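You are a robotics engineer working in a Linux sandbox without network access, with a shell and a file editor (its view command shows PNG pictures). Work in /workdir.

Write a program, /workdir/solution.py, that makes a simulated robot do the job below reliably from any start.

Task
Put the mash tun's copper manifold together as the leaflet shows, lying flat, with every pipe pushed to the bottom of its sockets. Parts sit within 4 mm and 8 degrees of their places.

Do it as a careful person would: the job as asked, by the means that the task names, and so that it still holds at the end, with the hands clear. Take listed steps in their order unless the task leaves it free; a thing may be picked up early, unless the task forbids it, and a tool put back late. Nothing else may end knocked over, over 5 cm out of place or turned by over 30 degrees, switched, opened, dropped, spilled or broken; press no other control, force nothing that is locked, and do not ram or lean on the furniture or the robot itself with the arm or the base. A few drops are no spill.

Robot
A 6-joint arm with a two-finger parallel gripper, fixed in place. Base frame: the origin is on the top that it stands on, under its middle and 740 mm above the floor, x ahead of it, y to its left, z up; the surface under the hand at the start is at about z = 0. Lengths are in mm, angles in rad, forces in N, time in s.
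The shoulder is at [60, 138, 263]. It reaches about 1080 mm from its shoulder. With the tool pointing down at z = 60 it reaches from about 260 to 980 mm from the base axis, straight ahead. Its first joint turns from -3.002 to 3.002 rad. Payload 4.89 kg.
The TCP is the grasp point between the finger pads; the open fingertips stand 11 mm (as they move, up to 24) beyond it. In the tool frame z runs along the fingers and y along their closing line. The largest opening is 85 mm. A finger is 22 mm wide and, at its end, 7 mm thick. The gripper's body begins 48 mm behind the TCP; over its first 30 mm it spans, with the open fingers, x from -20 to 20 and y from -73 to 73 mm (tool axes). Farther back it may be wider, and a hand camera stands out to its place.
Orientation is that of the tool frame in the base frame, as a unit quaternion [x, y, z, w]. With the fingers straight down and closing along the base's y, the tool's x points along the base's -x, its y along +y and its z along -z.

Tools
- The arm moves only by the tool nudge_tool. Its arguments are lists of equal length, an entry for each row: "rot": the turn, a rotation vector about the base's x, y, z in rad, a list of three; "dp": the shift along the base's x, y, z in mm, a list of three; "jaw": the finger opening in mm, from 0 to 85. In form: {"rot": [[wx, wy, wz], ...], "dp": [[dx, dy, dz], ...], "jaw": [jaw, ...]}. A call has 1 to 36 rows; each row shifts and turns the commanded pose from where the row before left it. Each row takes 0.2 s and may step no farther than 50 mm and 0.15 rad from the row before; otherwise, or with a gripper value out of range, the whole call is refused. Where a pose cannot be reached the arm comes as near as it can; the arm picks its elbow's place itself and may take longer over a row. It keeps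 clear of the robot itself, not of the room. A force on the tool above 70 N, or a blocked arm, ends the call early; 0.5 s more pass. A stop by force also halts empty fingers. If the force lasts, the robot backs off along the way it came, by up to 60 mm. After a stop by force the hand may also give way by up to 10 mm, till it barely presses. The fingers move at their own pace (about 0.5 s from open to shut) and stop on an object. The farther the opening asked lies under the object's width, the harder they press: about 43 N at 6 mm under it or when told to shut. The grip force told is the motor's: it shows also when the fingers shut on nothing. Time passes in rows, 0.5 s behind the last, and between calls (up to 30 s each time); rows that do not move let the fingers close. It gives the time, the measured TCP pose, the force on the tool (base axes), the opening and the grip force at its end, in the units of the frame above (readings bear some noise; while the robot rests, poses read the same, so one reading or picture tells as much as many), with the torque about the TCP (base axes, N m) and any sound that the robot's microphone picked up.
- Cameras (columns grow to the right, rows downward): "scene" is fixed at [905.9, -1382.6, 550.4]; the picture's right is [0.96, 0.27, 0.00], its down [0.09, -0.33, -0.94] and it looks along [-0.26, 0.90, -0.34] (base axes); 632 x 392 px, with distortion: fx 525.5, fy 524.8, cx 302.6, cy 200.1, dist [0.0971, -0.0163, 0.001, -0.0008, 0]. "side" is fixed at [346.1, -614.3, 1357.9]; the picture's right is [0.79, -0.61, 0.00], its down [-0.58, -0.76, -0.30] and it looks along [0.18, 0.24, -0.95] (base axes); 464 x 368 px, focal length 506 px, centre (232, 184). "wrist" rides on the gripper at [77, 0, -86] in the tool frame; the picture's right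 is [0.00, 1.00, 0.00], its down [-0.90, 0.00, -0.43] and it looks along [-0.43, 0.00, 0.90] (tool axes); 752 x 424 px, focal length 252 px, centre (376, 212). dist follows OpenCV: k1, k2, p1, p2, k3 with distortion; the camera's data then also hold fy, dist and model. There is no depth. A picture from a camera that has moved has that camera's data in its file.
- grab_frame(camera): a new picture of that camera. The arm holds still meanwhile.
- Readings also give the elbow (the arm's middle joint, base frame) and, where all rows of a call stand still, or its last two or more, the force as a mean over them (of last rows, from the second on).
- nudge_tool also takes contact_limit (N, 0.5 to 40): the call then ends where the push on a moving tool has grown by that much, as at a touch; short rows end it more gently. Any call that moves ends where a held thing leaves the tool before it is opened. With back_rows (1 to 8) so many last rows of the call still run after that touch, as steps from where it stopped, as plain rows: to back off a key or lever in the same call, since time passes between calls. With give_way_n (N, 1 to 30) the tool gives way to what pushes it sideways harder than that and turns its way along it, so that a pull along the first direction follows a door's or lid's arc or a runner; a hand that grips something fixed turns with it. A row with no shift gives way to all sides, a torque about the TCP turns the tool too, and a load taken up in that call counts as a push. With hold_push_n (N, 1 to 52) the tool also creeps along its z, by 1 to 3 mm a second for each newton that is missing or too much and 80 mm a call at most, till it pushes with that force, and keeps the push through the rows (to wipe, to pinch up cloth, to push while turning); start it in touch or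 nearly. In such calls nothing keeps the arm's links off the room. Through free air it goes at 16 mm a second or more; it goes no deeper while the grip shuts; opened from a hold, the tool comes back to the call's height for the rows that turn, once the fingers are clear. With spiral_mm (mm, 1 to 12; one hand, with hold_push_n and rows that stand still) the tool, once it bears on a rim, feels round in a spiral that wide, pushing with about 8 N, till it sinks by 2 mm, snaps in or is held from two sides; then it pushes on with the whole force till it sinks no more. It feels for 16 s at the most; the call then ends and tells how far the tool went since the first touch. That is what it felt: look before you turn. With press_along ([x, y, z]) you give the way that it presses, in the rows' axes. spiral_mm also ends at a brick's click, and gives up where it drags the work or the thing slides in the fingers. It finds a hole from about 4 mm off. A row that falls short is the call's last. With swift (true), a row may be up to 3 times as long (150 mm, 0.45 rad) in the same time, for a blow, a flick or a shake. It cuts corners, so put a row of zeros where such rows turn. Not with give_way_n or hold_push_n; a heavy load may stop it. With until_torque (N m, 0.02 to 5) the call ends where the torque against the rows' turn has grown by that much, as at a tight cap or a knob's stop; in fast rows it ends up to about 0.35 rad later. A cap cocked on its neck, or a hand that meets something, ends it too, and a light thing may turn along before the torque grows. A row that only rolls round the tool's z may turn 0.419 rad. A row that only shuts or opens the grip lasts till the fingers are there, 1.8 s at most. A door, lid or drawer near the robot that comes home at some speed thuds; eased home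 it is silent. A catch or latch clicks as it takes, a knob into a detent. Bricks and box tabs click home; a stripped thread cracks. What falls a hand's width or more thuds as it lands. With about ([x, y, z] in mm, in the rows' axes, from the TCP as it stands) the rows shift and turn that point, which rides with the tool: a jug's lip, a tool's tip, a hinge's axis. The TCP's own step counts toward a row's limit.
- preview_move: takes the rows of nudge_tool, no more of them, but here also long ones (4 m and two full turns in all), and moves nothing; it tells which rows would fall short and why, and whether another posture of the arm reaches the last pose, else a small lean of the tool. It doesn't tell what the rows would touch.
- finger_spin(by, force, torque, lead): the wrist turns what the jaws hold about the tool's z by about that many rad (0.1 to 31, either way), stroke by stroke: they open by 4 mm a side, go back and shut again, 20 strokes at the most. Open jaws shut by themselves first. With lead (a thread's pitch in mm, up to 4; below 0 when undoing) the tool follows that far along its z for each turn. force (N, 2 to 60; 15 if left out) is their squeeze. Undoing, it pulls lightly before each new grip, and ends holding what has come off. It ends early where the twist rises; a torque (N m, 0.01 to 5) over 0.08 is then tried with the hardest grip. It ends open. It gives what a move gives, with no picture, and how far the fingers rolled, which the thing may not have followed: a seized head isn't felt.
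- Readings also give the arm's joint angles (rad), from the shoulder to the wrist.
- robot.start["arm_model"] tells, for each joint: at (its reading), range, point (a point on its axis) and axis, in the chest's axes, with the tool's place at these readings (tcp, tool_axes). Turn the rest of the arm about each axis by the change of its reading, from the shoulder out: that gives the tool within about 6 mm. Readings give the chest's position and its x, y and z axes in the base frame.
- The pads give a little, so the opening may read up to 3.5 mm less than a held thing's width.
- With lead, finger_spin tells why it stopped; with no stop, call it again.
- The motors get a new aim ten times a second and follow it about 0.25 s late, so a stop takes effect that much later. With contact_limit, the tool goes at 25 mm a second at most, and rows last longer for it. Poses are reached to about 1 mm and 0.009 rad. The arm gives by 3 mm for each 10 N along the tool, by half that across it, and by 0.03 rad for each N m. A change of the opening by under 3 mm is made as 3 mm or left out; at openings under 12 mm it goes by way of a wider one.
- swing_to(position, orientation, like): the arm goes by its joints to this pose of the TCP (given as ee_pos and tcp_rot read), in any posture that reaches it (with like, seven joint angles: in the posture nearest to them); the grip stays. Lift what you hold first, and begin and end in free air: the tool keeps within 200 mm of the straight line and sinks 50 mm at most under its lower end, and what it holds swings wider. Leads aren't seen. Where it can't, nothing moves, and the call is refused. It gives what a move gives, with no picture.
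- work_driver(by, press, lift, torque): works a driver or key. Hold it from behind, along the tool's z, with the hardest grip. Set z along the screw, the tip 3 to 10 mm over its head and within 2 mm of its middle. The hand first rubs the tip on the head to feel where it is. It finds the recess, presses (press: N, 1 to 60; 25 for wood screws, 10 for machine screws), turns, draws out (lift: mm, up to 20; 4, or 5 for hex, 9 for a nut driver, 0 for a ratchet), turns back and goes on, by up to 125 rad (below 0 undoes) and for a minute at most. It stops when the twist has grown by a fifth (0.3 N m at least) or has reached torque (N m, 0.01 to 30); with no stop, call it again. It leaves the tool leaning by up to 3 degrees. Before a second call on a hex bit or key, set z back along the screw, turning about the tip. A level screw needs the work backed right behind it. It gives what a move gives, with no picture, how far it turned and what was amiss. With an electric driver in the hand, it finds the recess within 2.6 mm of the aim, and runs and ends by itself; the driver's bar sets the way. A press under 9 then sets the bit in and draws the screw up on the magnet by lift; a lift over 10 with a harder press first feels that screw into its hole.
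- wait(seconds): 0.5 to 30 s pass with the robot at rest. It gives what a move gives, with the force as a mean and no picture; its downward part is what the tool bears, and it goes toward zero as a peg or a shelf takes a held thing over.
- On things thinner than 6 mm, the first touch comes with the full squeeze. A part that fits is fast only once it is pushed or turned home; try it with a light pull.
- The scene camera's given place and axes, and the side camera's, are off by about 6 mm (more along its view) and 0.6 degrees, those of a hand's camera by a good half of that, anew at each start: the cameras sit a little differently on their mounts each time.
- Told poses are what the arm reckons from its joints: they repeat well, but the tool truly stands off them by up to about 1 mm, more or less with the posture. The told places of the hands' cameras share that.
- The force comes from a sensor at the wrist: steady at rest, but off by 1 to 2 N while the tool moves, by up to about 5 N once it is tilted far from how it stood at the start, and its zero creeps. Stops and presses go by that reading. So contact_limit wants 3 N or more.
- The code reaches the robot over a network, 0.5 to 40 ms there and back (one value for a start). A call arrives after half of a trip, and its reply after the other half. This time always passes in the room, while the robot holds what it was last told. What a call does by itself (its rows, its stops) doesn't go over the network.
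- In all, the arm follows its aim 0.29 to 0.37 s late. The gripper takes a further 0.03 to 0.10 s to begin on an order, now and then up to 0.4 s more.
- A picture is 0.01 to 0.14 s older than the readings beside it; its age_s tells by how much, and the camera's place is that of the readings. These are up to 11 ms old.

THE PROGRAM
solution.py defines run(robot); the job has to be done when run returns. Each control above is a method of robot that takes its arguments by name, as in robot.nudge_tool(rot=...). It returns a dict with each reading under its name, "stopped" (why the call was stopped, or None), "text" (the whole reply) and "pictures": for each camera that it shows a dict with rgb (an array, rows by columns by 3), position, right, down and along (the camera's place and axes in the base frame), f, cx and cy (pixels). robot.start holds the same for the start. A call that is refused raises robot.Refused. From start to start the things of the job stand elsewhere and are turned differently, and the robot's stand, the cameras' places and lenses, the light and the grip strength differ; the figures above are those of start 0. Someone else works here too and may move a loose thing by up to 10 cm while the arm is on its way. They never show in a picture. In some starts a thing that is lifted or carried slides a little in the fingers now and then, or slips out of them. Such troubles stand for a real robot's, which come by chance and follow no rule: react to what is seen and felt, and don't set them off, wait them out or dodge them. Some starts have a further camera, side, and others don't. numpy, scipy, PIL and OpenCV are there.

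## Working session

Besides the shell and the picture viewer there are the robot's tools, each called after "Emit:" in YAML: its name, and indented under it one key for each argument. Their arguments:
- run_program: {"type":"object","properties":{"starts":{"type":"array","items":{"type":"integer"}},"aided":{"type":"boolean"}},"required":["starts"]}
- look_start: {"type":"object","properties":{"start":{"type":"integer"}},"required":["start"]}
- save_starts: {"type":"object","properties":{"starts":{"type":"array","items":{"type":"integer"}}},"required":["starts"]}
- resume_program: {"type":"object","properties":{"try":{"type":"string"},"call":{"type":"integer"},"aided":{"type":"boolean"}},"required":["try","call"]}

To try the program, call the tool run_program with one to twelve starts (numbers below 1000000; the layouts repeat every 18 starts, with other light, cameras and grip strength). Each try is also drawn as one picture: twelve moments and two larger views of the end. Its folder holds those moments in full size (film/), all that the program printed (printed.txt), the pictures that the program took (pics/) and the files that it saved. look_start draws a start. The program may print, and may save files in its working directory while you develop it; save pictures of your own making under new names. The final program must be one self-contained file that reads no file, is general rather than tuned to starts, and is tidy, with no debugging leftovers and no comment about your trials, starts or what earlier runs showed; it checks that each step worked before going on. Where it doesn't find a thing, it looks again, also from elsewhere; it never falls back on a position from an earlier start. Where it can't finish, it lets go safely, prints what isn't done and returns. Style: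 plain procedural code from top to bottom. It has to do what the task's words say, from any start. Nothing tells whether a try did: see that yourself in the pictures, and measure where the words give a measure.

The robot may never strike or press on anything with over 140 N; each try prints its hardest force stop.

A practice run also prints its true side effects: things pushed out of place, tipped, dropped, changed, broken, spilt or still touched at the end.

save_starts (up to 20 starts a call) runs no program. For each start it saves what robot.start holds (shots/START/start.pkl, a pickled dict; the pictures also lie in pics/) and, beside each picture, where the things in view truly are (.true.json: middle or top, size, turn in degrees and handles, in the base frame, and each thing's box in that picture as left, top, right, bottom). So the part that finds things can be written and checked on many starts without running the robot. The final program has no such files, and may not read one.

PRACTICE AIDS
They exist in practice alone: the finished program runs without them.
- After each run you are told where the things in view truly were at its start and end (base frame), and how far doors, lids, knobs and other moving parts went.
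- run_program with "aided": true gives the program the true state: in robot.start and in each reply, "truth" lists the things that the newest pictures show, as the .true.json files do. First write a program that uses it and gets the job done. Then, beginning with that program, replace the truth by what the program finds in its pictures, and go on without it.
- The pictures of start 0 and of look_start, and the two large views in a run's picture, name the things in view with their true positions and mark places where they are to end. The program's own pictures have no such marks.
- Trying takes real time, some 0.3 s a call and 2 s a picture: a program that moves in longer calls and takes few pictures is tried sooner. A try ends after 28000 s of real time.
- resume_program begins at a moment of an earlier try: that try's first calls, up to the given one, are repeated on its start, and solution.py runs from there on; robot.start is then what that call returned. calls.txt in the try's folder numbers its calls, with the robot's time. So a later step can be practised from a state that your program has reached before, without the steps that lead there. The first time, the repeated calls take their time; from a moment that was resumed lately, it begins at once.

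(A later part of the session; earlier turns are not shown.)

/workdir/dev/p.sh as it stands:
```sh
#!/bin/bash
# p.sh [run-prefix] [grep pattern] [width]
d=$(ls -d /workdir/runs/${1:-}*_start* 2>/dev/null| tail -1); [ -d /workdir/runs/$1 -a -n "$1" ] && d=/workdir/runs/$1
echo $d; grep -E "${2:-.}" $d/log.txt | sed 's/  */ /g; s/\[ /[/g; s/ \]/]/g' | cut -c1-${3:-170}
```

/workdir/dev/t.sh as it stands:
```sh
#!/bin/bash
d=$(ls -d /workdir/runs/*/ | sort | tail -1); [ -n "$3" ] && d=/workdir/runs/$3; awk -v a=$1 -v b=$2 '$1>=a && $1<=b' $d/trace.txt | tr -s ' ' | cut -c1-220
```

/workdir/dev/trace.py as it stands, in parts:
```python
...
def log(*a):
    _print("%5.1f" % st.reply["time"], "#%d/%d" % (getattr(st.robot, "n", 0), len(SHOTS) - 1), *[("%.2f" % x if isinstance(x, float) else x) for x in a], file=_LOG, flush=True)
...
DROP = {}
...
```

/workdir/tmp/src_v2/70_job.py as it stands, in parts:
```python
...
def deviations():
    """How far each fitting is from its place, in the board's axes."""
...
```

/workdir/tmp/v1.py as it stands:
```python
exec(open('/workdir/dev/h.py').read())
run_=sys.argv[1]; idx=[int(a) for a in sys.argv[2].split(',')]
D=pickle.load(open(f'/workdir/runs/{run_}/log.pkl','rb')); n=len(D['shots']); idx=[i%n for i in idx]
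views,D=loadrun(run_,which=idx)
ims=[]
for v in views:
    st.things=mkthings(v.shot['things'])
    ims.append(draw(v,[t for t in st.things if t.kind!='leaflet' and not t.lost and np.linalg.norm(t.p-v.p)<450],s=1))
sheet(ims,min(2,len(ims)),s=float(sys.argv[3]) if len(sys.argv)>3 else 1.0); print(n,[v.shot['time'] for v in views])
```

```bash
cd /workdir; python3 dev/score.py 027; cat > dev/odd.sh <<'E'
#!/bin/bash
# the unusual lines of the logs of runs with this prefix
for d in /workdir/runs/$1*; do echo "== $(basename $d)"; grep -E "PRINT|unseen|missed|poked|dragged|raked|found again|DROP|STOP (reach|.*blocked)|Trace|Error|lowered gap ([5-9]|[0-9][0-9])|pressed ([1-9])|deviations.* [1-9]$|examined.* 0\.[0-6]" $d/log.txt | grep -v "The manifold is" | sed 's/  */ /g; s/\[ /[/g; s/ \]/]/g; s/PRINT Setback: the/!!/; s/out of the fingers//' | cut -c1-${2:-130}; done
E
chmod +x dev/odd.sh; dev/odd.sh 027; dev/p.sh 027_start20 "." 200 | grep -B8 -A3 askew
```

```text
027_start19 L1 541s worst 1.0 elbow (-0.0, 0.9, -0.5) tee yaw 45.0 {'stroke': 2} retries 0 0 0
027_start20 L2 658s worst 1.5 stop end (0.1, 1.4, -0.5) tee yaw 45.0 {'SLIP': 1, 'missed': 1, 'Setback': 2} retries 0 0 0
027_start23 L5 562s worst 1.8 stop end (0.8, 1.6, -0.5) tee yaw 45.0 {'SLIP': 1, 'Setback': 1} retries 1 0 0
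027_start25 L7 839s worst 1.8 drilled pipe (-0.8, 1.6, -0.5) tee yaw -135.0 {'SLIP': 4, 'missed': 1, 'poked': 14, 'Setback': 4} retries 0 0 0
== 027_start19
128.6 #88/21 raked elbow[477.9 167. 13.]5.6 0.87 true[477.2 164. 13.] y6 t0
137.3 #93/22 raked elbow[479.6 135.8 13.]17.1 0.84 true[481.4 136.4 13.] y16 t0
154.2 #105/26 found again elbow[479.5 134.9 13.]16.3 pitch 0 up 1.00 score 0.82 true[480.2 134.5 13.] y16 t0
== 027_start20
149.8 #105/24 hold unseen [0. 0. -0.] [0. -0. 0.]
149.8 #105/24 !! elbow sits askew in the fingers
154.1 #107/25 hold unseen [0. 0. 0.] [0. 0. -0.]
175.2 #123/31 examined elbow[154.5 -315.3 35.]-55.1 0.58 elbow[150. -333.9 13.]162.3
184.6 #129/34 found again elbow[150. -333.9 13.]162.3 pitch 0 up 1.00 score 0.58 true[153.1 -335.6 20.] y168 t55
222.2 #158/40 missed 1.15 33.90
225.7 #162/41 see elbow[150.4 -333.7 13.]163.1 unseen true[149. -334.1 21.] y-117 t90 lean 0 cost 0.6
232.9 #168/44 found again elbow[139.7 -329.9 12.4]63.0 pitch 6 up 0.01 score 0.78 true[139.8 -330.2 11.7] y-117 t90
262.2 #186/49 found again elbow[209.1 -235.5 13.]87.1 pitch 0 up 1.00 score 0.92 true[208.8 -236.1 13.] y-3 t180
299.4 #206/52 !! elbow slipped 
318.2 #220/58 found again elbow[136.2 -84.2 13.]-175.6 pitch 0 up 1.00 score 0.88 true[135.8 -85.2 13.] y95 t180
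== 027_start23
164.1 #113/25 !! elbow slipped 
182.6 #127/31 found again elbow[105. -309.9 13.]131.8 pitch 0 up 1.00 score 0.89 true[105.1 -310.2 13.] y42 t180
== 027_start25
 35.6 #20/7 missed 0.43 16.30
 39.8 #24/8 see tee[37.8 -209.2 13.]-101.5 unseen true[72. -279.4 13.5] y-92 t0 lean 0 cost 0.2
 45.6 #30/11 found again tee[71.7 -279.2 13.]-91.8 pitch 0 up 1.00 score 0.84 true[72. -279.4 13.5] y-92 t0
 58.6 #37/12 !! tee slipped 
 66.7 #45/15 found again tee[99.5 -216. 13.]125.9 pitch 0 up 1.00 score 0.84 true[113.7 -207. 13.5] y-54 t90
 95.4 #65/19 !! short pipe slipped 
102.9 #73/22 found again short[406.4 13.1 16.]179.9 pitch 0 up 1.00 score 0.91 true[405.5 12.5 17.] y-90 t90
110.1 #80/26 found again tee[92.8 -38.1 13.]90.1 pitch 0 up 1.00 score 0.85 true[110.6 -38.7 13.5] y-90 t90
253.7 #174/44 !! elbow slipped 
271.6 #188/50 found again elbow[201.4 -192.2 13.5]108.7 pitch 6 up 0.00 score 0.77 true[201.8 -193. 11.6] y-73 t90
300.4 #206/55 found again elbow[208.6 -235.8 13.]89.0 pitch 0 up 1.00 score 0.89 true[208.4 -236. 13.] y-1 t180
336.2 #226/58 !! elbow slipped 
354.5 #240/64 found again elbow[228.4 -127.1 13.]83.5 pitch 0 up 1.00 score 0.89 true[228.3 -127. 13.] y84 t0
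596.0 #414/92 over tee[84. -45.1 13.]94.7 0.67/0.84/-0.0 true[101.4 -43. 15.5] y-86 t92; elbow[86.9 -128.3 13.]91.7 0.93/0.88/-0.0
596.0 #414/92 deviations [-2. -0.8 0.] [0.9 -0.1 0.] [0. 6.6 0.] [-0. 6.8 0.] [1.3 5.6 0.] [0.8 7. 0.] 4
604.9 #417/92 poked elbow[86. 38.9 13.]-4.2 [0. -7.3 0.] [0.4 2.1 0.1] true[76.6 37.6 17.] y7 t13
617.7 #422/92 poked stop [249.7 -44.3 13.]-179.8 [0. -6.8 0.] [0. 0.7 0.] true[249.9 -43.9 13.] y90 t90
626.2 #427/92 poked stop [251.1 -128.2 13.]-179.7 [0. -5.6 0.] [-0.3 0.3 0.] true[251.9 -128. 13.] y91 t90
639.0 #432/92 poked stop [250.7 39.6 13.]179.8 [0. -7. 0.] [0. 1.1 -0.2] true[254.9 38.9 13.] y90 t90
653.8 #441/95 deviations [-1.1 -1.2 0.] [2.3 -0.1 0.] [-9.7 3.9 0.] [0. 5.6 0.] [2.3 5. 0.] [4.5 4.7 0.] 7
662.2 #444/95 poked elbow[76.3 34.4 13.]0.9 [0. -4.6 0.] [1.3 3. -0.2] true[78. 34.8 17.] y8 t12
672.4 #449/95 poked elbow[87. 34.4 13.]0.9 [10.7 -0. 0.] [-0.3 0.6 -0.5] true[85.1 33.3 15.] y3 t7
682.9 #454/95 poked stop [249.9 -48.4 13.]-179.8 [0. -5.6 0.] [0.5 1.3 -0.6] true[250.6 -48.8 13.] y91 t90
693.2 #459/95 poked stop [249.2 -127.4 13.]-179.7 [-3. 0. 0.] [2.6 0.1 -0.8] true[250.4 -128. 13.] y92 t90
702.6 #464/95 poked stop [249.2 -132.4 13.]-179.7 [0. -5. 0.] [-0.4 0.3 -0.5] true[251.1 -132.9 13.] y90 t90
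715.6 #469/95 poked stop [254.5 39.8 13.]179.8 [-5.2 0. 0.] [0.8 0.8 0.9] true[264.8 38.9 13.] y91 t90
725.0 #474/95 poked stop [254.5 35.1 13.]179.8 [0. -4.7 0.] [0.2 1.5 -0.9] true[266.2 34.6 13.] y89 t90
739.7 #483/98 deviations [0.3 -0. 0.] [0.6 -0.3 0.] [-1.6 1.1 0.] [0.9 2.7 0.] [0.9 2.8 0.] [15.2 1.8 0.] 3
747.9 #486/98 poked stop [250.8 -50.8 13.]-179.8 [0. -2.7 0.] [0.2 1.1 0.] true[251.3 -50.9 13.] y90 t90
756.1 #491/98 poked stop [250.8 -134.8 13.]-179.7 [0. -2.8 0.] [0.6 1.1 -0.7] true[251.1 -134.4 13.] y90 t90
772.9 #497/98 poked stop [249.2 35. 13.]179.8 [-15.9 0. 0.] [2.7 0.4 0.1] true[249.3 34.6 13.] y90 t90
121.1 #81/19 base tee[93.8 -33.6 13.]89.9 0.93/0.90/0.3 true[93.5 -34.2 13.5] y90 t0
124.0 #85/20 push gap 11.06 F [0.4 1. -0.5] tee[93.8 -34. 13.]89.4 0.90/0.90/0.4 true[94.2 -34.8 13.5] y89 t0 true[94.3 18.8 13.] y1 t90
125.3 #87/21 push gap 0.02 F [0.2 0.9 -0.4] tee[93.9 -36.5 13.]90.1 0.91/0.89/0.4 true[93.5 -37. 13.5] y90 t0 true[94.2 4.7 13.] y1 t90
132.8 #92/22 see elbow[310.5 -51.3 13.]173.7 0.95/0.92/-0.1 true[310.3 -52.3 13.] y174 t0 lean 0 cost -2.4
143.8 #98/23 hold 0.76/0.95/-0.0 [0.3 0.8 -0.1] [-0.1 1. 0.]
143.8 #98/23 base short[95. -80. 11.8]90.2 0.99/0.93/-0.1 true[94.1 -80.2 12.] y163 t88
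145.9 #100/23 STOP stopped in row 1: the force on the tool chang
149.8 #105/24 hold unseen [0. 0. -0.] [0. -0. 0.]
149.8 #105/24 PRINT Setback: the elbow sits askew in the fingers
154.1 #107/25 hold unseen [0. 0. 0.] [0. 0. -0.]
156.6 #109/25 STOP stopped in row 1: the force on the tool chang
170.2 #118/28 over tee[94.1 -36.7 13.]90.1 0.84/0.94/0.2 true[94.2 -37.7 13.5] y90 t0;
```

```bash
cd /workdir; dev/t.sh 93 106 027_start20; python3 tmp/v1.py 027_start20 22,23,24,25 1; dev/p.sh 027_start25 "." 210 | awk '$1>370 && $1<600' | grep -v " hold"
```

```text
93 135.1 2 dp [ -0.6 -0.6 -38.2] -> [308. -41.8 58.2] h-6 l0 F [-0.1 0.6 -0.6] jaw 54/54.4 g0 {'contact_limit': 12} 
94 137.1 1 dp [ 0. 0. -32.] -> [308.2 -41.7 26.2] h-6 l0 F [-0.7 0.3 -0.4] jaw 54/54.4 g0 {'contact_limit': 8} 
95 138.8 1 dp [0. 0. 0.] -> [308.2 -41.7 26.2] h-6 l0 F [-0.2 0.5 -0.1] jaw 34/42.9 g41 
96 139.9 2 dp [ 0. 0. 14.] -> [307.9 -41.7 40.1] h-6 l0 F [-0.3 0.7 -0.6] jaw 34/42.9 g41 
97 143.8 16 dp [-195.5 -106.7 2.1] -> [ 112.7 -147.9 42.2] h-90 l0 F [ 0.3 0.7 -0.5] jaw 34/42.9 g42 
98 look 23
99 145.0 1 dp [-0.1 -2. -8.2] -> [ 113.2 -150.2 35.9] h-90 l1 F [-1.4 1. 3.8] jaw 34/42.9 g41 {'contact_limit': 8} 
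100 145.9 1 dp [ 0. 0. -7.5] -> [ 113.2 -150.2 35.5] h-90 l1 F [-0.6 0.1 -0.4] jaw 34/42.9 g41 {'contact_limit': 4} stopped in row 1: the force on the tool changed by as much as was asked; the commanded pose now lies on 
101 147.0 1 dp [0. 0. 0.] -> [ 113.1 -150.3 35.8] h-90 l1 F [-0.3 0.6 0. ] jaw 50/49.6 g0 
102 147.9 1 dp [ 1.2 0.2 -5.3] -> [ 114.2 -150.5 30.4] h-90 l0 F [ 0.3 0.4 -0.5] jaw 50/49.6 g0 
103 149.0 1 dp [0. 0. 0.] -> [ 114.2 -150.5 30.5] h-90 l0 F [0.4 0.5 0.1] jaw 34/42.9 g34 
104 149.8 1 dp [-10.4 -0.5 0.1] -> [ 104.2 -150.8 30.7] h-90 l0 F [ 0.6 0.4 -0.3] jaw 34/42.9 g34 
105 look 24
106 154.1 17 dp [ 45.5 -175.1 18.1] -> [ 149.5 -325.4 48.4] h-14 l0 F [-0.1 1. -0.4] jaw 34/42.9 g33 
98 [132.8, 143.8, 149.8, 154.1]
370.9 #248/66 base short[92.8 7.2 11.8]89.8 0.99/0.96/0.1 true[93.7 6.6 12.] y-15 t92
373.3 #250/66 STOP stopped in row 1: the force on the tool chang
377.2 #255/67 base short[92.7 7.3 11.8]90.0 1.00/0.97/0.1 true[93.7 6.6 12.] y-15 t92
380.0 #259/68 push gap 11.53 F [0.6 1. -0.7] tee[92.5 -35.4 13.]89.8 0.84/0.96/0.5 true[110.6 -36. 13.5] y-91 t90 true[93.7 60.3 13.] y1 t0
381.3 #261/69 push gap 0.10 F [1.6 0.5 -0.1] tee[92.5 -38.5 13.]90.3 0.81/0.95/0.4 true[110.6 -38.7 13.5] y-90 t90 true[93.6 44.7 13.] y1 t0
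389.3 #265/70 see drill[49.8 -0.5 17.]90.0 1.00/0.95/0.0 true[49.8 -0.4 17.] y-0 t90 lean 0 cost 4.2
401.1 #271/71 base tee[93. -38.1 13.]89.9 0.70/0.95/0.6 true[110.6 -38.7 13.5] y-90 t90
407.0 #278/72 base tee[93.1 -38.3 13.]89.9 0.75/0.95/0.5 true[110.6 -38.7 13.5] y-90 t90
413.0 #282/72 pressed 0.24 F [3.9 0.1 -0.6] true[103.5 -38.7 13.5] y-90 t90 true[179.2 -39.5 13.] y90 t90
420.1 #287/73 see drill[-0.3 -0. 17.]90.0 0.99/0.96/0.1 true[-0.4 0.3 17.] y-0 t90 lean 0 cost -1.8
431.4 #293/74 base elbow[89.9 -122.9 13.]94.2 0.80/0.95/0.4 true[89.9 -124.1 13.] y95 t0
437.9 #300/75 base elbow[90. -123. 13.]94.5 0.88/0.95/0.4 true[89.9 -124.2 13.] y95 t0
443.8 #304/75 pressed -0.31 F [4.3 0.6 -0.1] true[87.1 -124.2 13.] y89 t0 true[178.3 -123.7 14.] y90 t90
450.9 #309/76 see drill[-50.1 -0. 17.]90.0 0.96/0.95/-0.1 true[-49.9 0.4 17.] y-0 t90 lean 0 cost -1.8
462.1 #315/77 base elbow[90. 46.1 13.]-3.9 0.79/0.92/-0.0 true[90.7 46. 13.] y-5 t0
468.0 #322/78 base elbow[90.2 46.2 13.]-4.2 0.82/0.92/-0.0 true[90.8 46.1 13.] y-5 t0
473.8 #326/78 pressed -0.84 F [2.9 0.8 2.4] true[75.9 42.6 18.] y10 t15 true[179.3 46.8 11.] y90 t90
480.1 #331/79 see stop [50. -120.8 19.]89.9 0.87/0.91/0.4 true[50.3 -121.3 19.] y-0 t90 lean 0 cost 1.2
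495.0 #339/80 STOP stopped in row 1: the force on the tool chang
501.6 #344/81 see stop [199.1 -234.9 13.]-124.4 0.87/0.89/-0.2 true[199.4 -235.4 13.] y145 t90 lean 0 cost -2.5
511.5 #350/82 base drill[178. -39.3 11.8]-178.0 0.98/0.96/-0.1 true[177.7 -39.5 13.] y92 t91
517.4 #357/83 base drill[177.8 -39.1 11.8]-178.1 0.99/0.95/-0.3 true[177.7 -39.5 13.] y92 t91
522.7 #361/83 pressed -1.08 F [1.3 0.5 -0.9] true[101.4 -43. 15.5] y-86 t92 true[249.9 -39.6 13.] y90 t90
529.8 #366/84 see stop [0.2 -120.7 19.]90.1 0.93/0.92/-0.1 true[0.1 -122. 19.] y-0 t90 lean 0 cost -1.9
541.3 #372/85 base drill[180.3 -125.7 11.8]-178.4 0.97/0.95/-0.3 true[180.4 -125.8 12.] y91 t91
547.1 #379/86 base drill[180.4 -125.8 11.8]-178.5 0.98/0.95/-0.3 true[180.4 -125.8 12.] y91 t91
552.8 #383/86 pressed -0.11 F [5.6 -0.2 0.1] true[86.4 -129.1 13.] y90 t0 true[251.2 -123. 13.] y90 t90
560.3 #388/87 see stop [-49.5 -120.7 19.]88.1 0.91/0.93/-0.1 true[-50.1 -121.2 19.] y-0 t90 lean 0 cost -2.8
572.2 #394/88 base drill[181.2 47.8 11.8]-179.6 0.95/0.94/-0.4 true[181.4 47.5 11.] y90 t90
578.1 #401/89 base drill[180.9 47.9 11.8]-179.6 0.98/0.93/-0.2 true[181.4 47.5 11.] y90 t90
583.8 #405/89 pressed -1.02 F [2. 1.4 -0.1] true[74.5 42.6 18.] y12 t14 true[250. 45.2 13.] y90 t90
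596.0 #414/92 over tee[84. -45.1 13.]94.7 0.67/0.84/-0.0 true[101.4 -43. 15.5] y-86 t92; elbow[86.9 -128.3 13.]91.7 0.93/0.88/-0.0 true[87.4 -128.8 13.] y90 t0; elbow[86. 46.2 13.]-4.2 unseen true[75.2 43.3 18.
596.0 #414/92 deviations [-2. -0.8 0.] [0.9 -0.1 0.] [0. 6.6 0.] [-0. 6.8 0.] [1.3 5.6 0.] [0.8 7. 0.] 4
```

View /workdir/tmp/a.png

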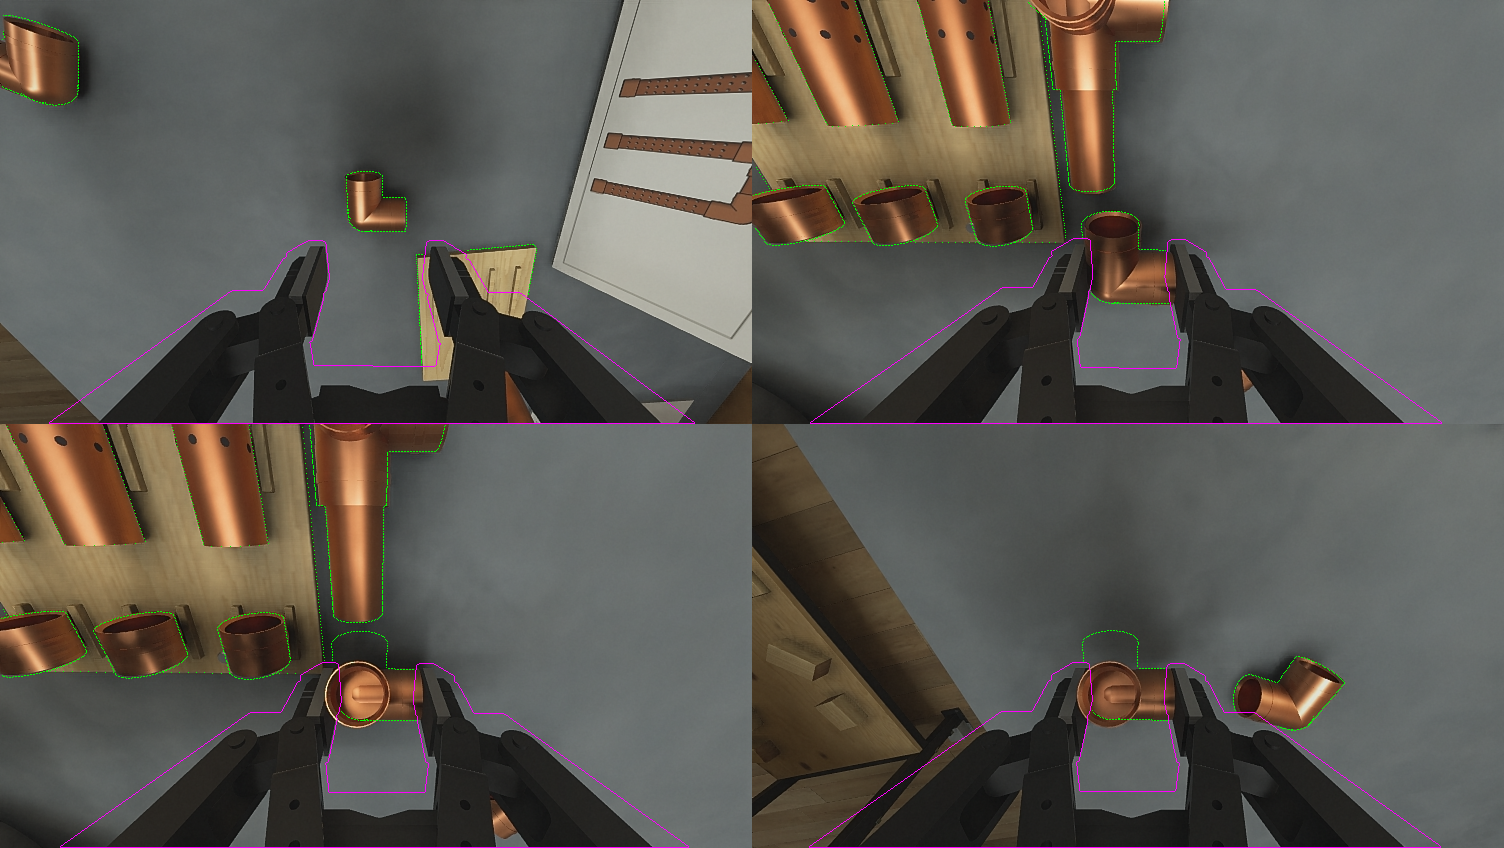

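```bash
cd /workdir; ls; wc -l src/*.py; cat dev/build.sh; cat src/00_head.py src/10_arm.py
```

```text
__pycache__
dev
pics
runs
shots
solution.py
src
start0
tmp
   76 src/00_head.py
  117 src/10_arm.py
  100 src/20_shapes.py
  191 src/30_vision.py
  108 src/35_search.py
   90 src/38_routes.py
  121 src/40_room.py
   79 src/45_lost.py
  379 src/50_grasp.py
  182 src/60_join.py
  176 src/70_job.py
 1619 total
#!/bin/bash
# build.sh [final | '{"*":0.4}']
cd /workdir
if [ "$1" = final ]; then cat src/*.py | grep -v '#D$' > solution.py; else cat src/*.py dev/trace.py > solution.py; [ -n "$1" ] && echo "DROP = $1" >> solution.py; fi
python3 -m py_compile solution.py && wc -l solution.py
"""Put the mash tun's copper manifold together, in the order of its leaflet.

The joints are loose slip fits, so the manifold is built where it is to stay: flat on the
bench, with its back along the edge of the screwed-down pipe board, which takes the pushes.
Every part is found, and every joint is checked, by fitting its outline in the wrist camera.
Lengths are in mm and angles in rad, in the robot's base frame.
"""
from functools import lru_cache
from itertools import islice, product
from types import SimpleNamespace

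import cv2
import numpy as np
from scipy import ndimage
from scipy.spatial.transform import Rotation

X, Y, Z = np.eye(3)
st = SimpleNamespace()


class Trouble(Exception):
    """A step did not work."""


# ---------------------------------------------------------------- geometry

def unit(v):
    return v / np.linalg.norm(v, axis=-1, keepdims=True)


def cross(a, b):
    return np.array([a[1] * b[2] - a[2] * b[1], a[2] * b[0] - a[0] * b[2], a[0] * b[1] - a[1] * b[0]])


def wrap(angle):
    return (angle + np.pi) % (2 * np.pi) - np.pi


def level(angle):
    """The level unit vector with this bearing."""
    return np.array([np.cos(angle), np.sin(angle), 0.0])


def bearing(v):
    return np.arctan2(v[1], v[0])


def flat(v):
    return v * np.array([1.0, 1.0, 0.0])


def turn(rotvec):
    return Rotation.from_rotvec(rotvec).as_matrix()


def rotvec(R):
    return Rotation.from_matrix(R).as_rotvec()


def hand(heading, lean=(0.0, 0.0, 0.0)):
    """The tool pointing down with its camera looking along `heading`, then leant."""
    x = -level(heading)
    return turn(lean) @ np.column_stack([x, np.cross(-Z, x), -Z])


def tilt(towards, angle):
    """The turn that swings something that points down this far towards a bearing."""
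    return angle * level(towards - np.pi / 2)


def heading_and_lean(R):
    axis = np.cross(-Z, R[:, 2])
    lean = axis / np.sinc(np.arccos(np.clip(-R[2, 2], -1, 1)) / np.pi)
    return bearing(-(turn(-lean) @ R)[:, 0]), lean


# ---------------------------------------------------------------- the arm

def read_arm(model):
    """Link lengths and joint ranges from the robot's description of itself."""
    point = np.array(model["point"]) + st.reply["chest position"]
    tcp = np.array(model["tcp"]) + st.reply["chest position"]
    side, tool_z = np.array(model["axis"][1]), np.array(model["tool_axes"][2])

    def span(a, b):
        return np.linalg.norm(np.cross(point[b] - point[a], side))

    tool = (tcp - point[5]) @ tool_z
    st.arm = SimpleNamespace(
        shoulder=point[0], upper=span(1, 3), fore=span(3, 4), tool=tool,
        aside=(point[5] - point[0]) @ side, wrist_side=(point[5] - point[4]) @ side,
        wrist=np.linalg.norm(tcp - tool * tool_z - point[5]),
        bend=model["range"][3], roll=model["range"][6][1])


def posture(p, R):
    """The wrist and forearm at a tool pose, its roll, and how far it is from full stretch or the robot's body."""
    a = st.arm
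    hub = p - a.tool * R[:, 2]
    out = flat(hub - a.shoulder)
    base = bearing(out) - np.arcsin(min(1.0, a.aside / np.linalg.norm(out)))
    side = level(base + np.pi / 2)
    back = unit(cross(side, R[:, 2]))
    wrist = hub + a.wrist * back
    inward = a.shoulder + a.aside * side - wrist
    stretch = np.linalg.norm(inward)
    longest, shortest = np.sqrt(a.upper ** 2 + a.fore ** 2 + 2 * a.upper * a.fore * np.cos(a.bend))
    along = min(1.0, (a.fore ** 2 + stretch ** 2 - a.upper ** 2) / (2 * a.fore * stretch))
    forearm = (along * inward + np.sqrt(max(0.0, 1 - along ** 2)) * cross(side, inward)) / stretch
    body = min(np.linalg.norm(out) - 290.0, 300 * (0.8 - bearing(out)), 300 * (1.5 + bearing(out)))
    return SimpleNamespace(
        base=base, roll=np.arctan2(cross(back, R[:, 0]) @ R[:, 2], back @ R[:, 0]),
        spare=min(longest - stretch, stretch - shortest, body),
        joints=np.array([hub, wrist] + [wrist - a.wrist_side * side + d * forearm for d in (0, 70, 140, 210)]))


def reachable(p, R, spare=4.0):
    q = posture(p, R)
    return q.spare > spare and abs(q.roll) < st.arm.roll - 0.08


def tool_pose():
    """The measured pose of the tool."""
    return np.array(st.reply["ee_pos"], float), Rotation.from_quat(st.reply["tcp_rot"]).as_matrix()


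def path(p0, R0, p1, R1, step, swing=0.14):
    """Poses along a straight way, with the wrist rolled the way round that its joint allows."""
    ends = []
    for p, R in ((p0, R0), (p1, R1)):
        q = posture(p, R)
        heading, lean = heading_and_lean(R)
        ends.append((q.base - q.roll + wrap(heading - q.base + q.roll), lean))
    (h0, l0), (h1, l1) = ends
    angle = abs(h1 - h0) + np.linalg.norm(l1 - l0)
    n = int(np.ceil(max(np.linalg.norm(p1 - p0) / step, angle / swing, 1e-6)))
    return [(p0 + (p1 - p0) * t, hand(h0 + (h1 - h0) * t, l0 + (l1 - l0) * t))
            for t in np.arange(1, n + 1) / n]


def move(*legs, jaw=None, step=45.0, rest=0, **limits):
    """Go through poses (p, R) or (p, R, step); True if nothing stopped the arm."""
    if jaw is not None:
        st.jaw = float(np.clip(jaw, 0.0, 85.0))
    poses = [st.aim]
    for leg in legs:
        if len(poses) > 1:
            poses.append(poses[-1])
        poses += path(*poses[-1], leg[0], leg[1], leg[2] if len(leg) > 2 else step)
    poses += [poses[-1]] * max(rest, 2 - len(poses))
    for k in range(0, len(poses) - 1, 36):
        pairs = list(zip(poses[k:k + 36], poses[k + 1:k + 37]))
        st.reply = st.robot.nudge_tool(
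            rot=[rotvec(b[1] @ a[1].T).tolist() for a, b in pairs],
            dp=[(b[0] - a[0]).tolist() for a, b in pairs], jaw=[st.jaw] * len(pairs), **limits)
        follow_aim(pairs[0][0], pairs[-1][1], bool(limits))
        follow_load()
        if st.reply["stopped"] or "out of reach" in st.reply["text"]:
            log("STOP", st.reply["stopped"][:45] if st.reply["stopped"] else "reach")  #D
            return False
    return True


def shift(offset, **options):
    return move((st.aim[0] + offset, st.aim[1]), **options)


def follow_aim(start, end, feeling):
    """Keep track of the commanded pose, about which the joints stick and slip by a millimetre."""
    (p, R), way = tool_pose(), end[0] - start[0]
    miss, twist = p - end[0], rotvec(R @ end[1].T)
    if st.reply["stopped"] and way.any():
        end = end[0] + unit(way) * (unit(way) @ miss), end[1]
        miss = p - end[0]
    share = 0.25 * (not feeling and np.linalg.norm(way) > 5)
    if np.linalg.norm(miss) > 4 or np.linalg.norm(twist) > 0.03:
        share = 1.0
    st.aim = end[0] + share * miss, turn(share * twist) @ end[1]


def follow_load():
    """Keep track of what the hand holds, and notice when it is gone."""
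    t = st.held
    if t is None:
        return
    p, R = tool_pose()
    t.p, t.R = p + R @ t.hold[0], R @ t.hold[1]
    if st.reply["grip_width"] < t.width - 5.0:
        log("SLIP", tell(t), "after %.1f s" % (st.reply["time"] - t.since), st.reply["stopped"])  #D
        st.held, t.lost = None, True
        raise Trouble(f"the {t.kind} slipped out of the fingers")
```

```bash
cd /workdir; cat src/20_shapes.py src/30_vision.py
```

```text
# ---------------------------------------------------------------- shapes

ARM, SOCKET, PITCH = 30.0, 18.0, 84.0      # a fitting's arm, a socket's depth, prong to prong
PIPE_R, FITTING_R, BOARD = 11.0, 13.0, 6.0
LENGTH = {"short pipe": 60.0, "drilled pipe": 160.0, "riser": 105.0, "stop end": 20.0, "hose tail": 52.0}
FACETS = unit(np.array([d for d in np.ndindex(5, 5, 5) if np.gcd.reduce(np.array(d) - 2) == 1]) - 2.0)


def solid(points):
    """A convex solid: its points, and how far it reaches along each of FACETS."""
    points = np.reshape(points, (-1, 3)).astype(float)
    return SimpleNamespace(points=points, low=points.min(0), high=points.max(0), reach=(points @ FACETS.T).max(0))


def rod(a, b, radius, sides=48):
    axis = unit(b - a)
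    across = unit(np.cross(axis, [1.0, 2.0, 3.0]))
    ring = turn(np.outer(np.arange(sides) * 2 * np.pi / sides, axis)) @ (radius * across)
    return np.array([a + ring, b + ring])


def ball(radius):
    return np.array([rod(np.zeros(3), Z, radius * np.cos(a))[0] + Z * radius * np.sin(a)
                     for a in np.linspace(-1.5, 1.5, 23)])


def loft(low, high, grid=(2, 2, 2)):
    """Points filling the space between two level rectangles (x0, x1, y0, y1, z)."""
    points = []
    for x0, x1, y0, y1, z in np.linspace(low, high, grid[2]):
        points += [(x, y, z) for x in np.linspace(x0, x1, grid[0]) for y in np.linspace(y0, y1, grid[1])]
    return np.array(points)


def box(x0, x1, y0, y1, z0, z1, grid=(2, 2, 2)):
    return loft((x0, x1, y0, y1, z0), (x0, x1, y0, y1, z1), grid)


# Pipes, stop ends and the hose tail lie along their own x, which points out of the socket.
# The tee's run is along its x and the elbow has an arm there; both have another along -y.
SHAPES = {kind: [solid(points) for points in solids] for kind, solids in {
    "tee": [rod(-ARM * X, ARM * X, FITTING_R), rod(0 * X, -ARM * Y, FITTING_R), rod(0 * X, ARM * Z, FITTING_R)],
    "elbow": [rod(0 * X, ARM * X, FITTING_R), rod(0 * X, -ARM * Y, FITTING_R), ball(FITTING_R)],
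    "short pipe": [rod(-30 * X, 30 * X, PIPE_R)],
    "drilled pipe": [rod(-80 * X, 80 * X, PIPE_R)],
    "riser": [rod(-52.5 * X, 52.5 * X, PIPE_R)],
    "stop end": [rod(-10 * X, 10 * X, FITTING_R)],
    "hose tail": [rod(0 * X, 26 * X, FITTING_R), rod(-26 * X, 0 * X, 6.3)],
    "long board": [box(-75, 75, -146.5, 83.5, 0, BOARD)],
    "small board": [box(-85, 85, -50, 50, 0, BOARD)],
    "block": [box(-22, 22, -22, 22, 0, 22)],
    "leaflet": [loft((-210, 210, 0, 200, 0), (-210, 210, 133, 136, 266), (9, 2, 9))],
}.items()}
UPRIGHT = turn(np.pi / 2 * Y)              # x points down


def thing(kind, p, R=np.eye(3)):
    return SimpleNamespace(kind=kind, p=np.array(p, float), R=np.array(R, float),
                           lost=False, fitted=False, joined_to=None, tried=[])


def corners(t):
    return t.p + np.vstack([s.points for s in SHAPES[t.kind]]) @ t.R.T


def outside(t):
    """Points all over a part."""
    return t.p + np.vstack([np.linspace(*np.split(s.points[::6], 2), 9).reshape(-1, 3) for s in SHAPES[t.kind]]) @ t.R.T


def seat(t, way):
    """The pipe's end or the socket's bottom that faces most nearly along `way`: its place and its axis."""
    depth = {"tee": ARM - SOCKET, "elbow": ARM - SOCKET, "stop end": 10 - SOCKET, "hose tail": 26 - SOCKET}
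    axes = {"tee": [X, -X, -Y, Z], "elbow": [X, -Y], "stop end": [X], "hose tail": [X]}.get(t.kind, [X, -X])
    axis = max((t.R @ a for a in axes), key=lambda a: a @ way)
    return t.p + axis * (depth[t.kind] if t.kind in depth else LENGTH[t.kind] / 2), axis


def radius(kind):
    return PIPE_R if kind in ("short pipe", "drilled pipe", "riser") else FITTING_R


def fingertip(opening):
    """How far the fingertips stand beyond the TCP."""
    return np.interp(opening, [22, 26, 43, 60, 85], [24.0, 23.8, 22.2, 18.9, 11.0])


@lru_cache(maxsize=None)
def hand_pieces(opening):
    """The hand as convex clouds of points, in the tool's frame."""
    y, tip = opening / 2, fingertip(opening)
    finger = [loft((-11, 11, y, y + 7, tip), (-11, 11, y, y + 14, tip - 10), (4, 2, 3)),
              loft((-11, 11, y, y + 14, tip - 15), (-11, 11, y, y + 15, tip - 38), (4, 2, 4)),
              loft((-14, 14, y + 1, y + 25, tip - 39), (-19, 19, 5, 72, -75), (3, 4, 5))]
    body = [box(-20, 20, -40, 40, -50, -75, (3, 6, 2)), box(-20, 20, -72, 72, -75, -100, (3, 9, 2)),
            box(38, 100, -15, 15, -125, -76, (5, 3, 4)), box(-56, -32, -17, 17, -120, -80, (2, 3, 3))]
    column = np.vstack([rod(-z * Z, -(z + 17) * Z, 41.0, 16) for z in range(100, 300, 34)]).reshape(-1, 3)
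    return finger + [piece * [1, -1, 1] for piece in finger] + body + [column]


# ---------------------------------------------------------------- pictures

def develop(picture):
    """A wrist picture with its colours split into what tells copper, brass, wood and paper."""
    rgb = picture["rgb"].astype(np.float32)
    if picture.get("dist") is not None:
        f, fy = picture["f"], picture.get("fy", picture["f"])
        lens = np.array([[f, 0, picture["cx"]], [0, fy, picture["cy"]], [0, 0, 1]], float)
        plain = np.array([[f, 0, picture["cx"]], [0, f, picture["cy"]], [0, 0, 1]], float)
        rgb = cv2.undistort(rgb, lens, np.array(picture["dist"], float), None, plain)
    sample = rgb[::4, ::4].reshape(-1, 3)
    grey = sample[(np.ptp(sample, axis=1) < 0.3 * sample.max(1)) & (sample.max(1) > 45)]
    bench = np.median(grey / grey.mean(1, keepdims=True), axis=0) * np.median(grey.mean(1))
    r, g, b = cv2.split(cv2.GaussianBlur(rgb * (100 / bench).astype(np.float32), (0, 0), 0.6))
    light = (r + g + b) / 3
    warm, red = r - b, r - 1.45 * g + 0.45 * b
    coloured = warm > 0.25 * light + 5
    copper = coloured & (red > 0.31 * warm)
    unsure = ((rgb.max(2) > 240) | (light < 30)) & ~copper            # glare, or the black of a pipe's mouth
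    view = SimpleNamespace(
        p=np.array(picture["position"], float), f=picture["f"],
        R=np.column_stack([picture["right"], picture["down"], picture["along"]]),
        centre=np.array([picture["cx"], picture["cy"]]) - 0.5, shape=light.shape, white=np.minimum(r, b),
        edges={"copper": np.minimum(120 * red / (light + 15), 33),         # capped, as sockets glow red inside
               "brass": 70 * warm / (light + 15), "wood": 0.5 * warm},
        stuff={"copper": np.where(unsure, 0, 2.0 * copper - 1),
               "wood": np.where(copper | unsure, 0, 2.0 * coloured - 1),
               "brass": np.where(coloured & ~copper, 1.0 * (warm > 0.58 * light),
                                 np.where(unsure | copper & (light < 58), 0, -1))},
        tool=tool_pose(), opening=st.reply["grip_width"])
    mask_hand(view)
    return view


def mask_hand(view):
    view.hand = np.zeros(view.shape, np.uint8)
    for piece in hand_pieces(round(view.opening))[:8]:
        paint(view.hand, project(view, view.tool[0] + piece @ view.tool[1].T))
    view.hand = grow(view.hand, 3 if st.mount.any() else 12)


def look():
    return develop(st.robot.grab_frame(camera="wrist")["pictures"]["wrist"])


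def camera(view, mount=None):
    """The camera's place and axes, set right by what is known of its mount."""
    mount = st.mount if mount is None else mount
    return view.p + view.R @ mount[:3], view.R @ turn(mount[3:])


def project(view, points, mount=None):
    p, R = camera(view, mount)
    seen = (points - p) @ R
    return view.f * seen[..., :2] / np.maximum(seen[..., 2:], 4.0) + view.centre


def on_level(view, pixel, z):
    """The point at height z that a pixel shows."""
    p, R = camera(view)
    ray = R @ np.append((pixel - view.centre) / view.f, 1.0)
    return p + ray * (z - p[2]) / min(ray[2], -1e-3)


def sample(image, pixels, outside=0.0, smooth=False):
    grid = pixels.reshape(-1, 2)[:, ::-1].T
    return ndimage.map_coordinates(image, grid, order=int(smooth), cval=outside).reshape(pixels.shape[:-1])


def paint(mask, pixels):
    corners = np.round(cv2.convexHull(np.clip(pixels, -2e4, 2e4).astype(np.float32)) * 16).astype(np.int32)
    cv2.fillConvexPoly(mask, corners, 1, shift=4)


def grow(mask, pixels):
    return cv2.dilate(mask, cv2.getStructuringElement(cv2.MORPH_ELLIPSE, (2 * pixels + 1,) * 2))


def silhouette(view, things, shape=None, corner=(0, 0)):
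    mask = np.zeros(shape or view.shape, np.uint8)
    for t in things:
        for s in SHAPES[t.kind]:
            paint(mask, project(view, t.p + s.points @ t.R.T) - corner)
    return mask


def material(kind):
    return {"hose tail": "brass", "leaflet": "paper", "long board": "wood", "small board": "wood",
            "block": "wood"}.get(kind, "copper")


def hidden(view, kind, ignore=None):
    """Where the hand or a known thing would be mistaken for a thing of this kind, or hide it."""
    unlike_wood = material(kind) == "copper" or (ignore is not None and ignore.p[2] > 100)
    others = [t for t in st.things if t is not ignore and not t.lost and not (unlike_wood and t.kind.endswith("board"))]
    return view.hand | silhouette(view, others)


def outline(view, t, covered):
    """The free stretches of a thing's outline: points in its frame, pixels and outward normals."""
    points, normals = [], []
    for s in SHAPES[t.kind]:
        pixels = project(view, t.p + s.points @ t.R.T)
        ring = cv2.convexHull(pixels.astype(np.float32), returnPoints=False)[:, 0]
        ring = np.append(ring, ring[0])
        sides = np.diff(pixels[ring], axis=0)
        way = np.append(0.0, np.cumsum(np.linalg.norm(sides, axis=1)))
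        at = np.arange(0.1, way[-1], max(1.5, way[-1] / 500))
        k = np.searchsorted(way, at) - 1
        share = ((at - way[k]) / (way[k + 1] - way[k]))[:, None]
        points.append(s.points[ring[k]] * (1 - share) + s.points[ring[k + 1]] * share)
        normals.append(unit(sides[k])[:, ::-1] * [1, -1])
    points, normals = np.vstack(points), np.vstack(normals)
    pixels = project(view, t.p + points @ t.R.T)
    free = sample(silhouette(view, [t]), pixels + 2.2 * normals) == 0
    for mask, offset in ((view.hand, -3.0), (covered, 0.7), (covered, 3.0)):
        free &= sample(mask, pixels + offset * normals, outside=1) == 0
    return points[free], pixels[free], normals[free]


def edge_offsets(image, pixels, normals, reach):
    """How far along each normal the picture's edge lies; nan where there is none."""
    steps = np.arange(-reach - 1.0, reach + 1.01, 0.5)
    profile = sample(image, pixels[:, None] + steps[:, None] * normals[:, None], np.nan, smooth=True)
    drop = np.nan_to_num(profile[:, :-2] - profile[:, 2:])
    before, peak, after = drop[:, :-2], drop[:, 1:-1], drop[:, 2:]
    liking = np.exp(-0.5 * (steps[2:-2] / reach) ** 2) * (peak >= np.maximum(before, after))
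    k = np.arange(len(drop)), np.argmax(peak * liking, axis=1)
    fine = 0.25 * (after - before)[k] / np.maximum((2 * peak - before - after)[k], 1e-3)
    return np.where((peak * liking)[k] > 4.0, steps[k[1] + 2] + fine, np.nan)


def freedoms(shifts=(), turns=()):
    """The ways in which a fit may move a thing, each as long as is likely."""
    return np.array([np.append(v, np.zeros(3)) for v in shifts] + [np.append(np.zeros(3), v) for v in turns]).T


def upright(t):
    return t.kind in LENGTH and abs(t.R[2, 0]) > 0.7


def tipped(t):
    return t.kind in ("tee", "elbow") and t.R[2, 2] < 0.8


def fit(views, t, free=None, reaches=(5, 4, 3, 2, 2), start=0 * X, mount=False):
    """Move a thing, and the camera's mount if asked, until its outline lies on the pictures' edges.

    Returns the share of the outline that the pictures bear out.
    """
    if free is None:
        free = freedoms([10 * X, 10 * Y], [] if upright(t) else [0.3 * Z])
    n = free.shape[1]
    p0, R0, mount0 = t.p, t.R, st.mount
    x = np.append(np.linalg.lstsq(free[:3], start, rcond=None)[0], np.zeros(1 + 6 * mount))

    def unpack(x):
        twist = free @ x[:n]
        change = x[n + 1:] * np.repeat([4.0, 0.007], 3) if mount else 0.0
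        return p0 + twist[:3], turn(twist[3:]) @ R0, mount0 + change

    def misses(x, matches):
        p, R, m = unpack(x)
        return np.concatenate([((project(view, p + points @ R.T, m) - edge) * normals).sum(1) + 0.3 * x[n]
                               for view, points, edge, normals in matches])

    t.p = unpack(x)[0]
    covers = [hidden(view, t.kind, t) for view in views]
    for reach in reaches:
        matches, total = [], 0
        for view, covered in zip(views, covers):
            points, pixels, normals = outline(view, t, covered)
            offsets = edge_offsets(view.edges[material(t.kind)], pixels, normals, reach)
            ok = np.isfinite(offsets)
            matches.append((view, points[ok], (pixels + offsets[:, None] * normals)[ok], normals[ok]))
            total += len(ok)
        if sum(len(m[1]) for m in matches) < 12:
            return 0.0
        miss = misses(x, matches)
        slope = np.column_stack([(misses(x + d, matches) - miss) / 1e-3 for d in 1e-3 * np.eye(len(x))])
        change = np.zeros(len(x))
        for _ in range(5):
            weight = 1 / (1 + ((miss + slope @ change) / (0.25 * reach)) ** 2)
            change = -np.linalg.solve(slope.T * weight @ slope + np.eye(len(x)), slope.T * weight @ miss + x)
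        x = x + change
        t.p, t.R, st.mount = unpack(x)
    t.bias = 0.3 * x[n]  #D
    allowed = [np.full(len(points), max(1.0, 0.6 * view.f / np.linalg.norm(t.p - view.p))) for view, points, _, _ in matches]
    return np.count_nonzero(np.abs(misses(x, matches)) < np.concatenate(allowed)) / total
```

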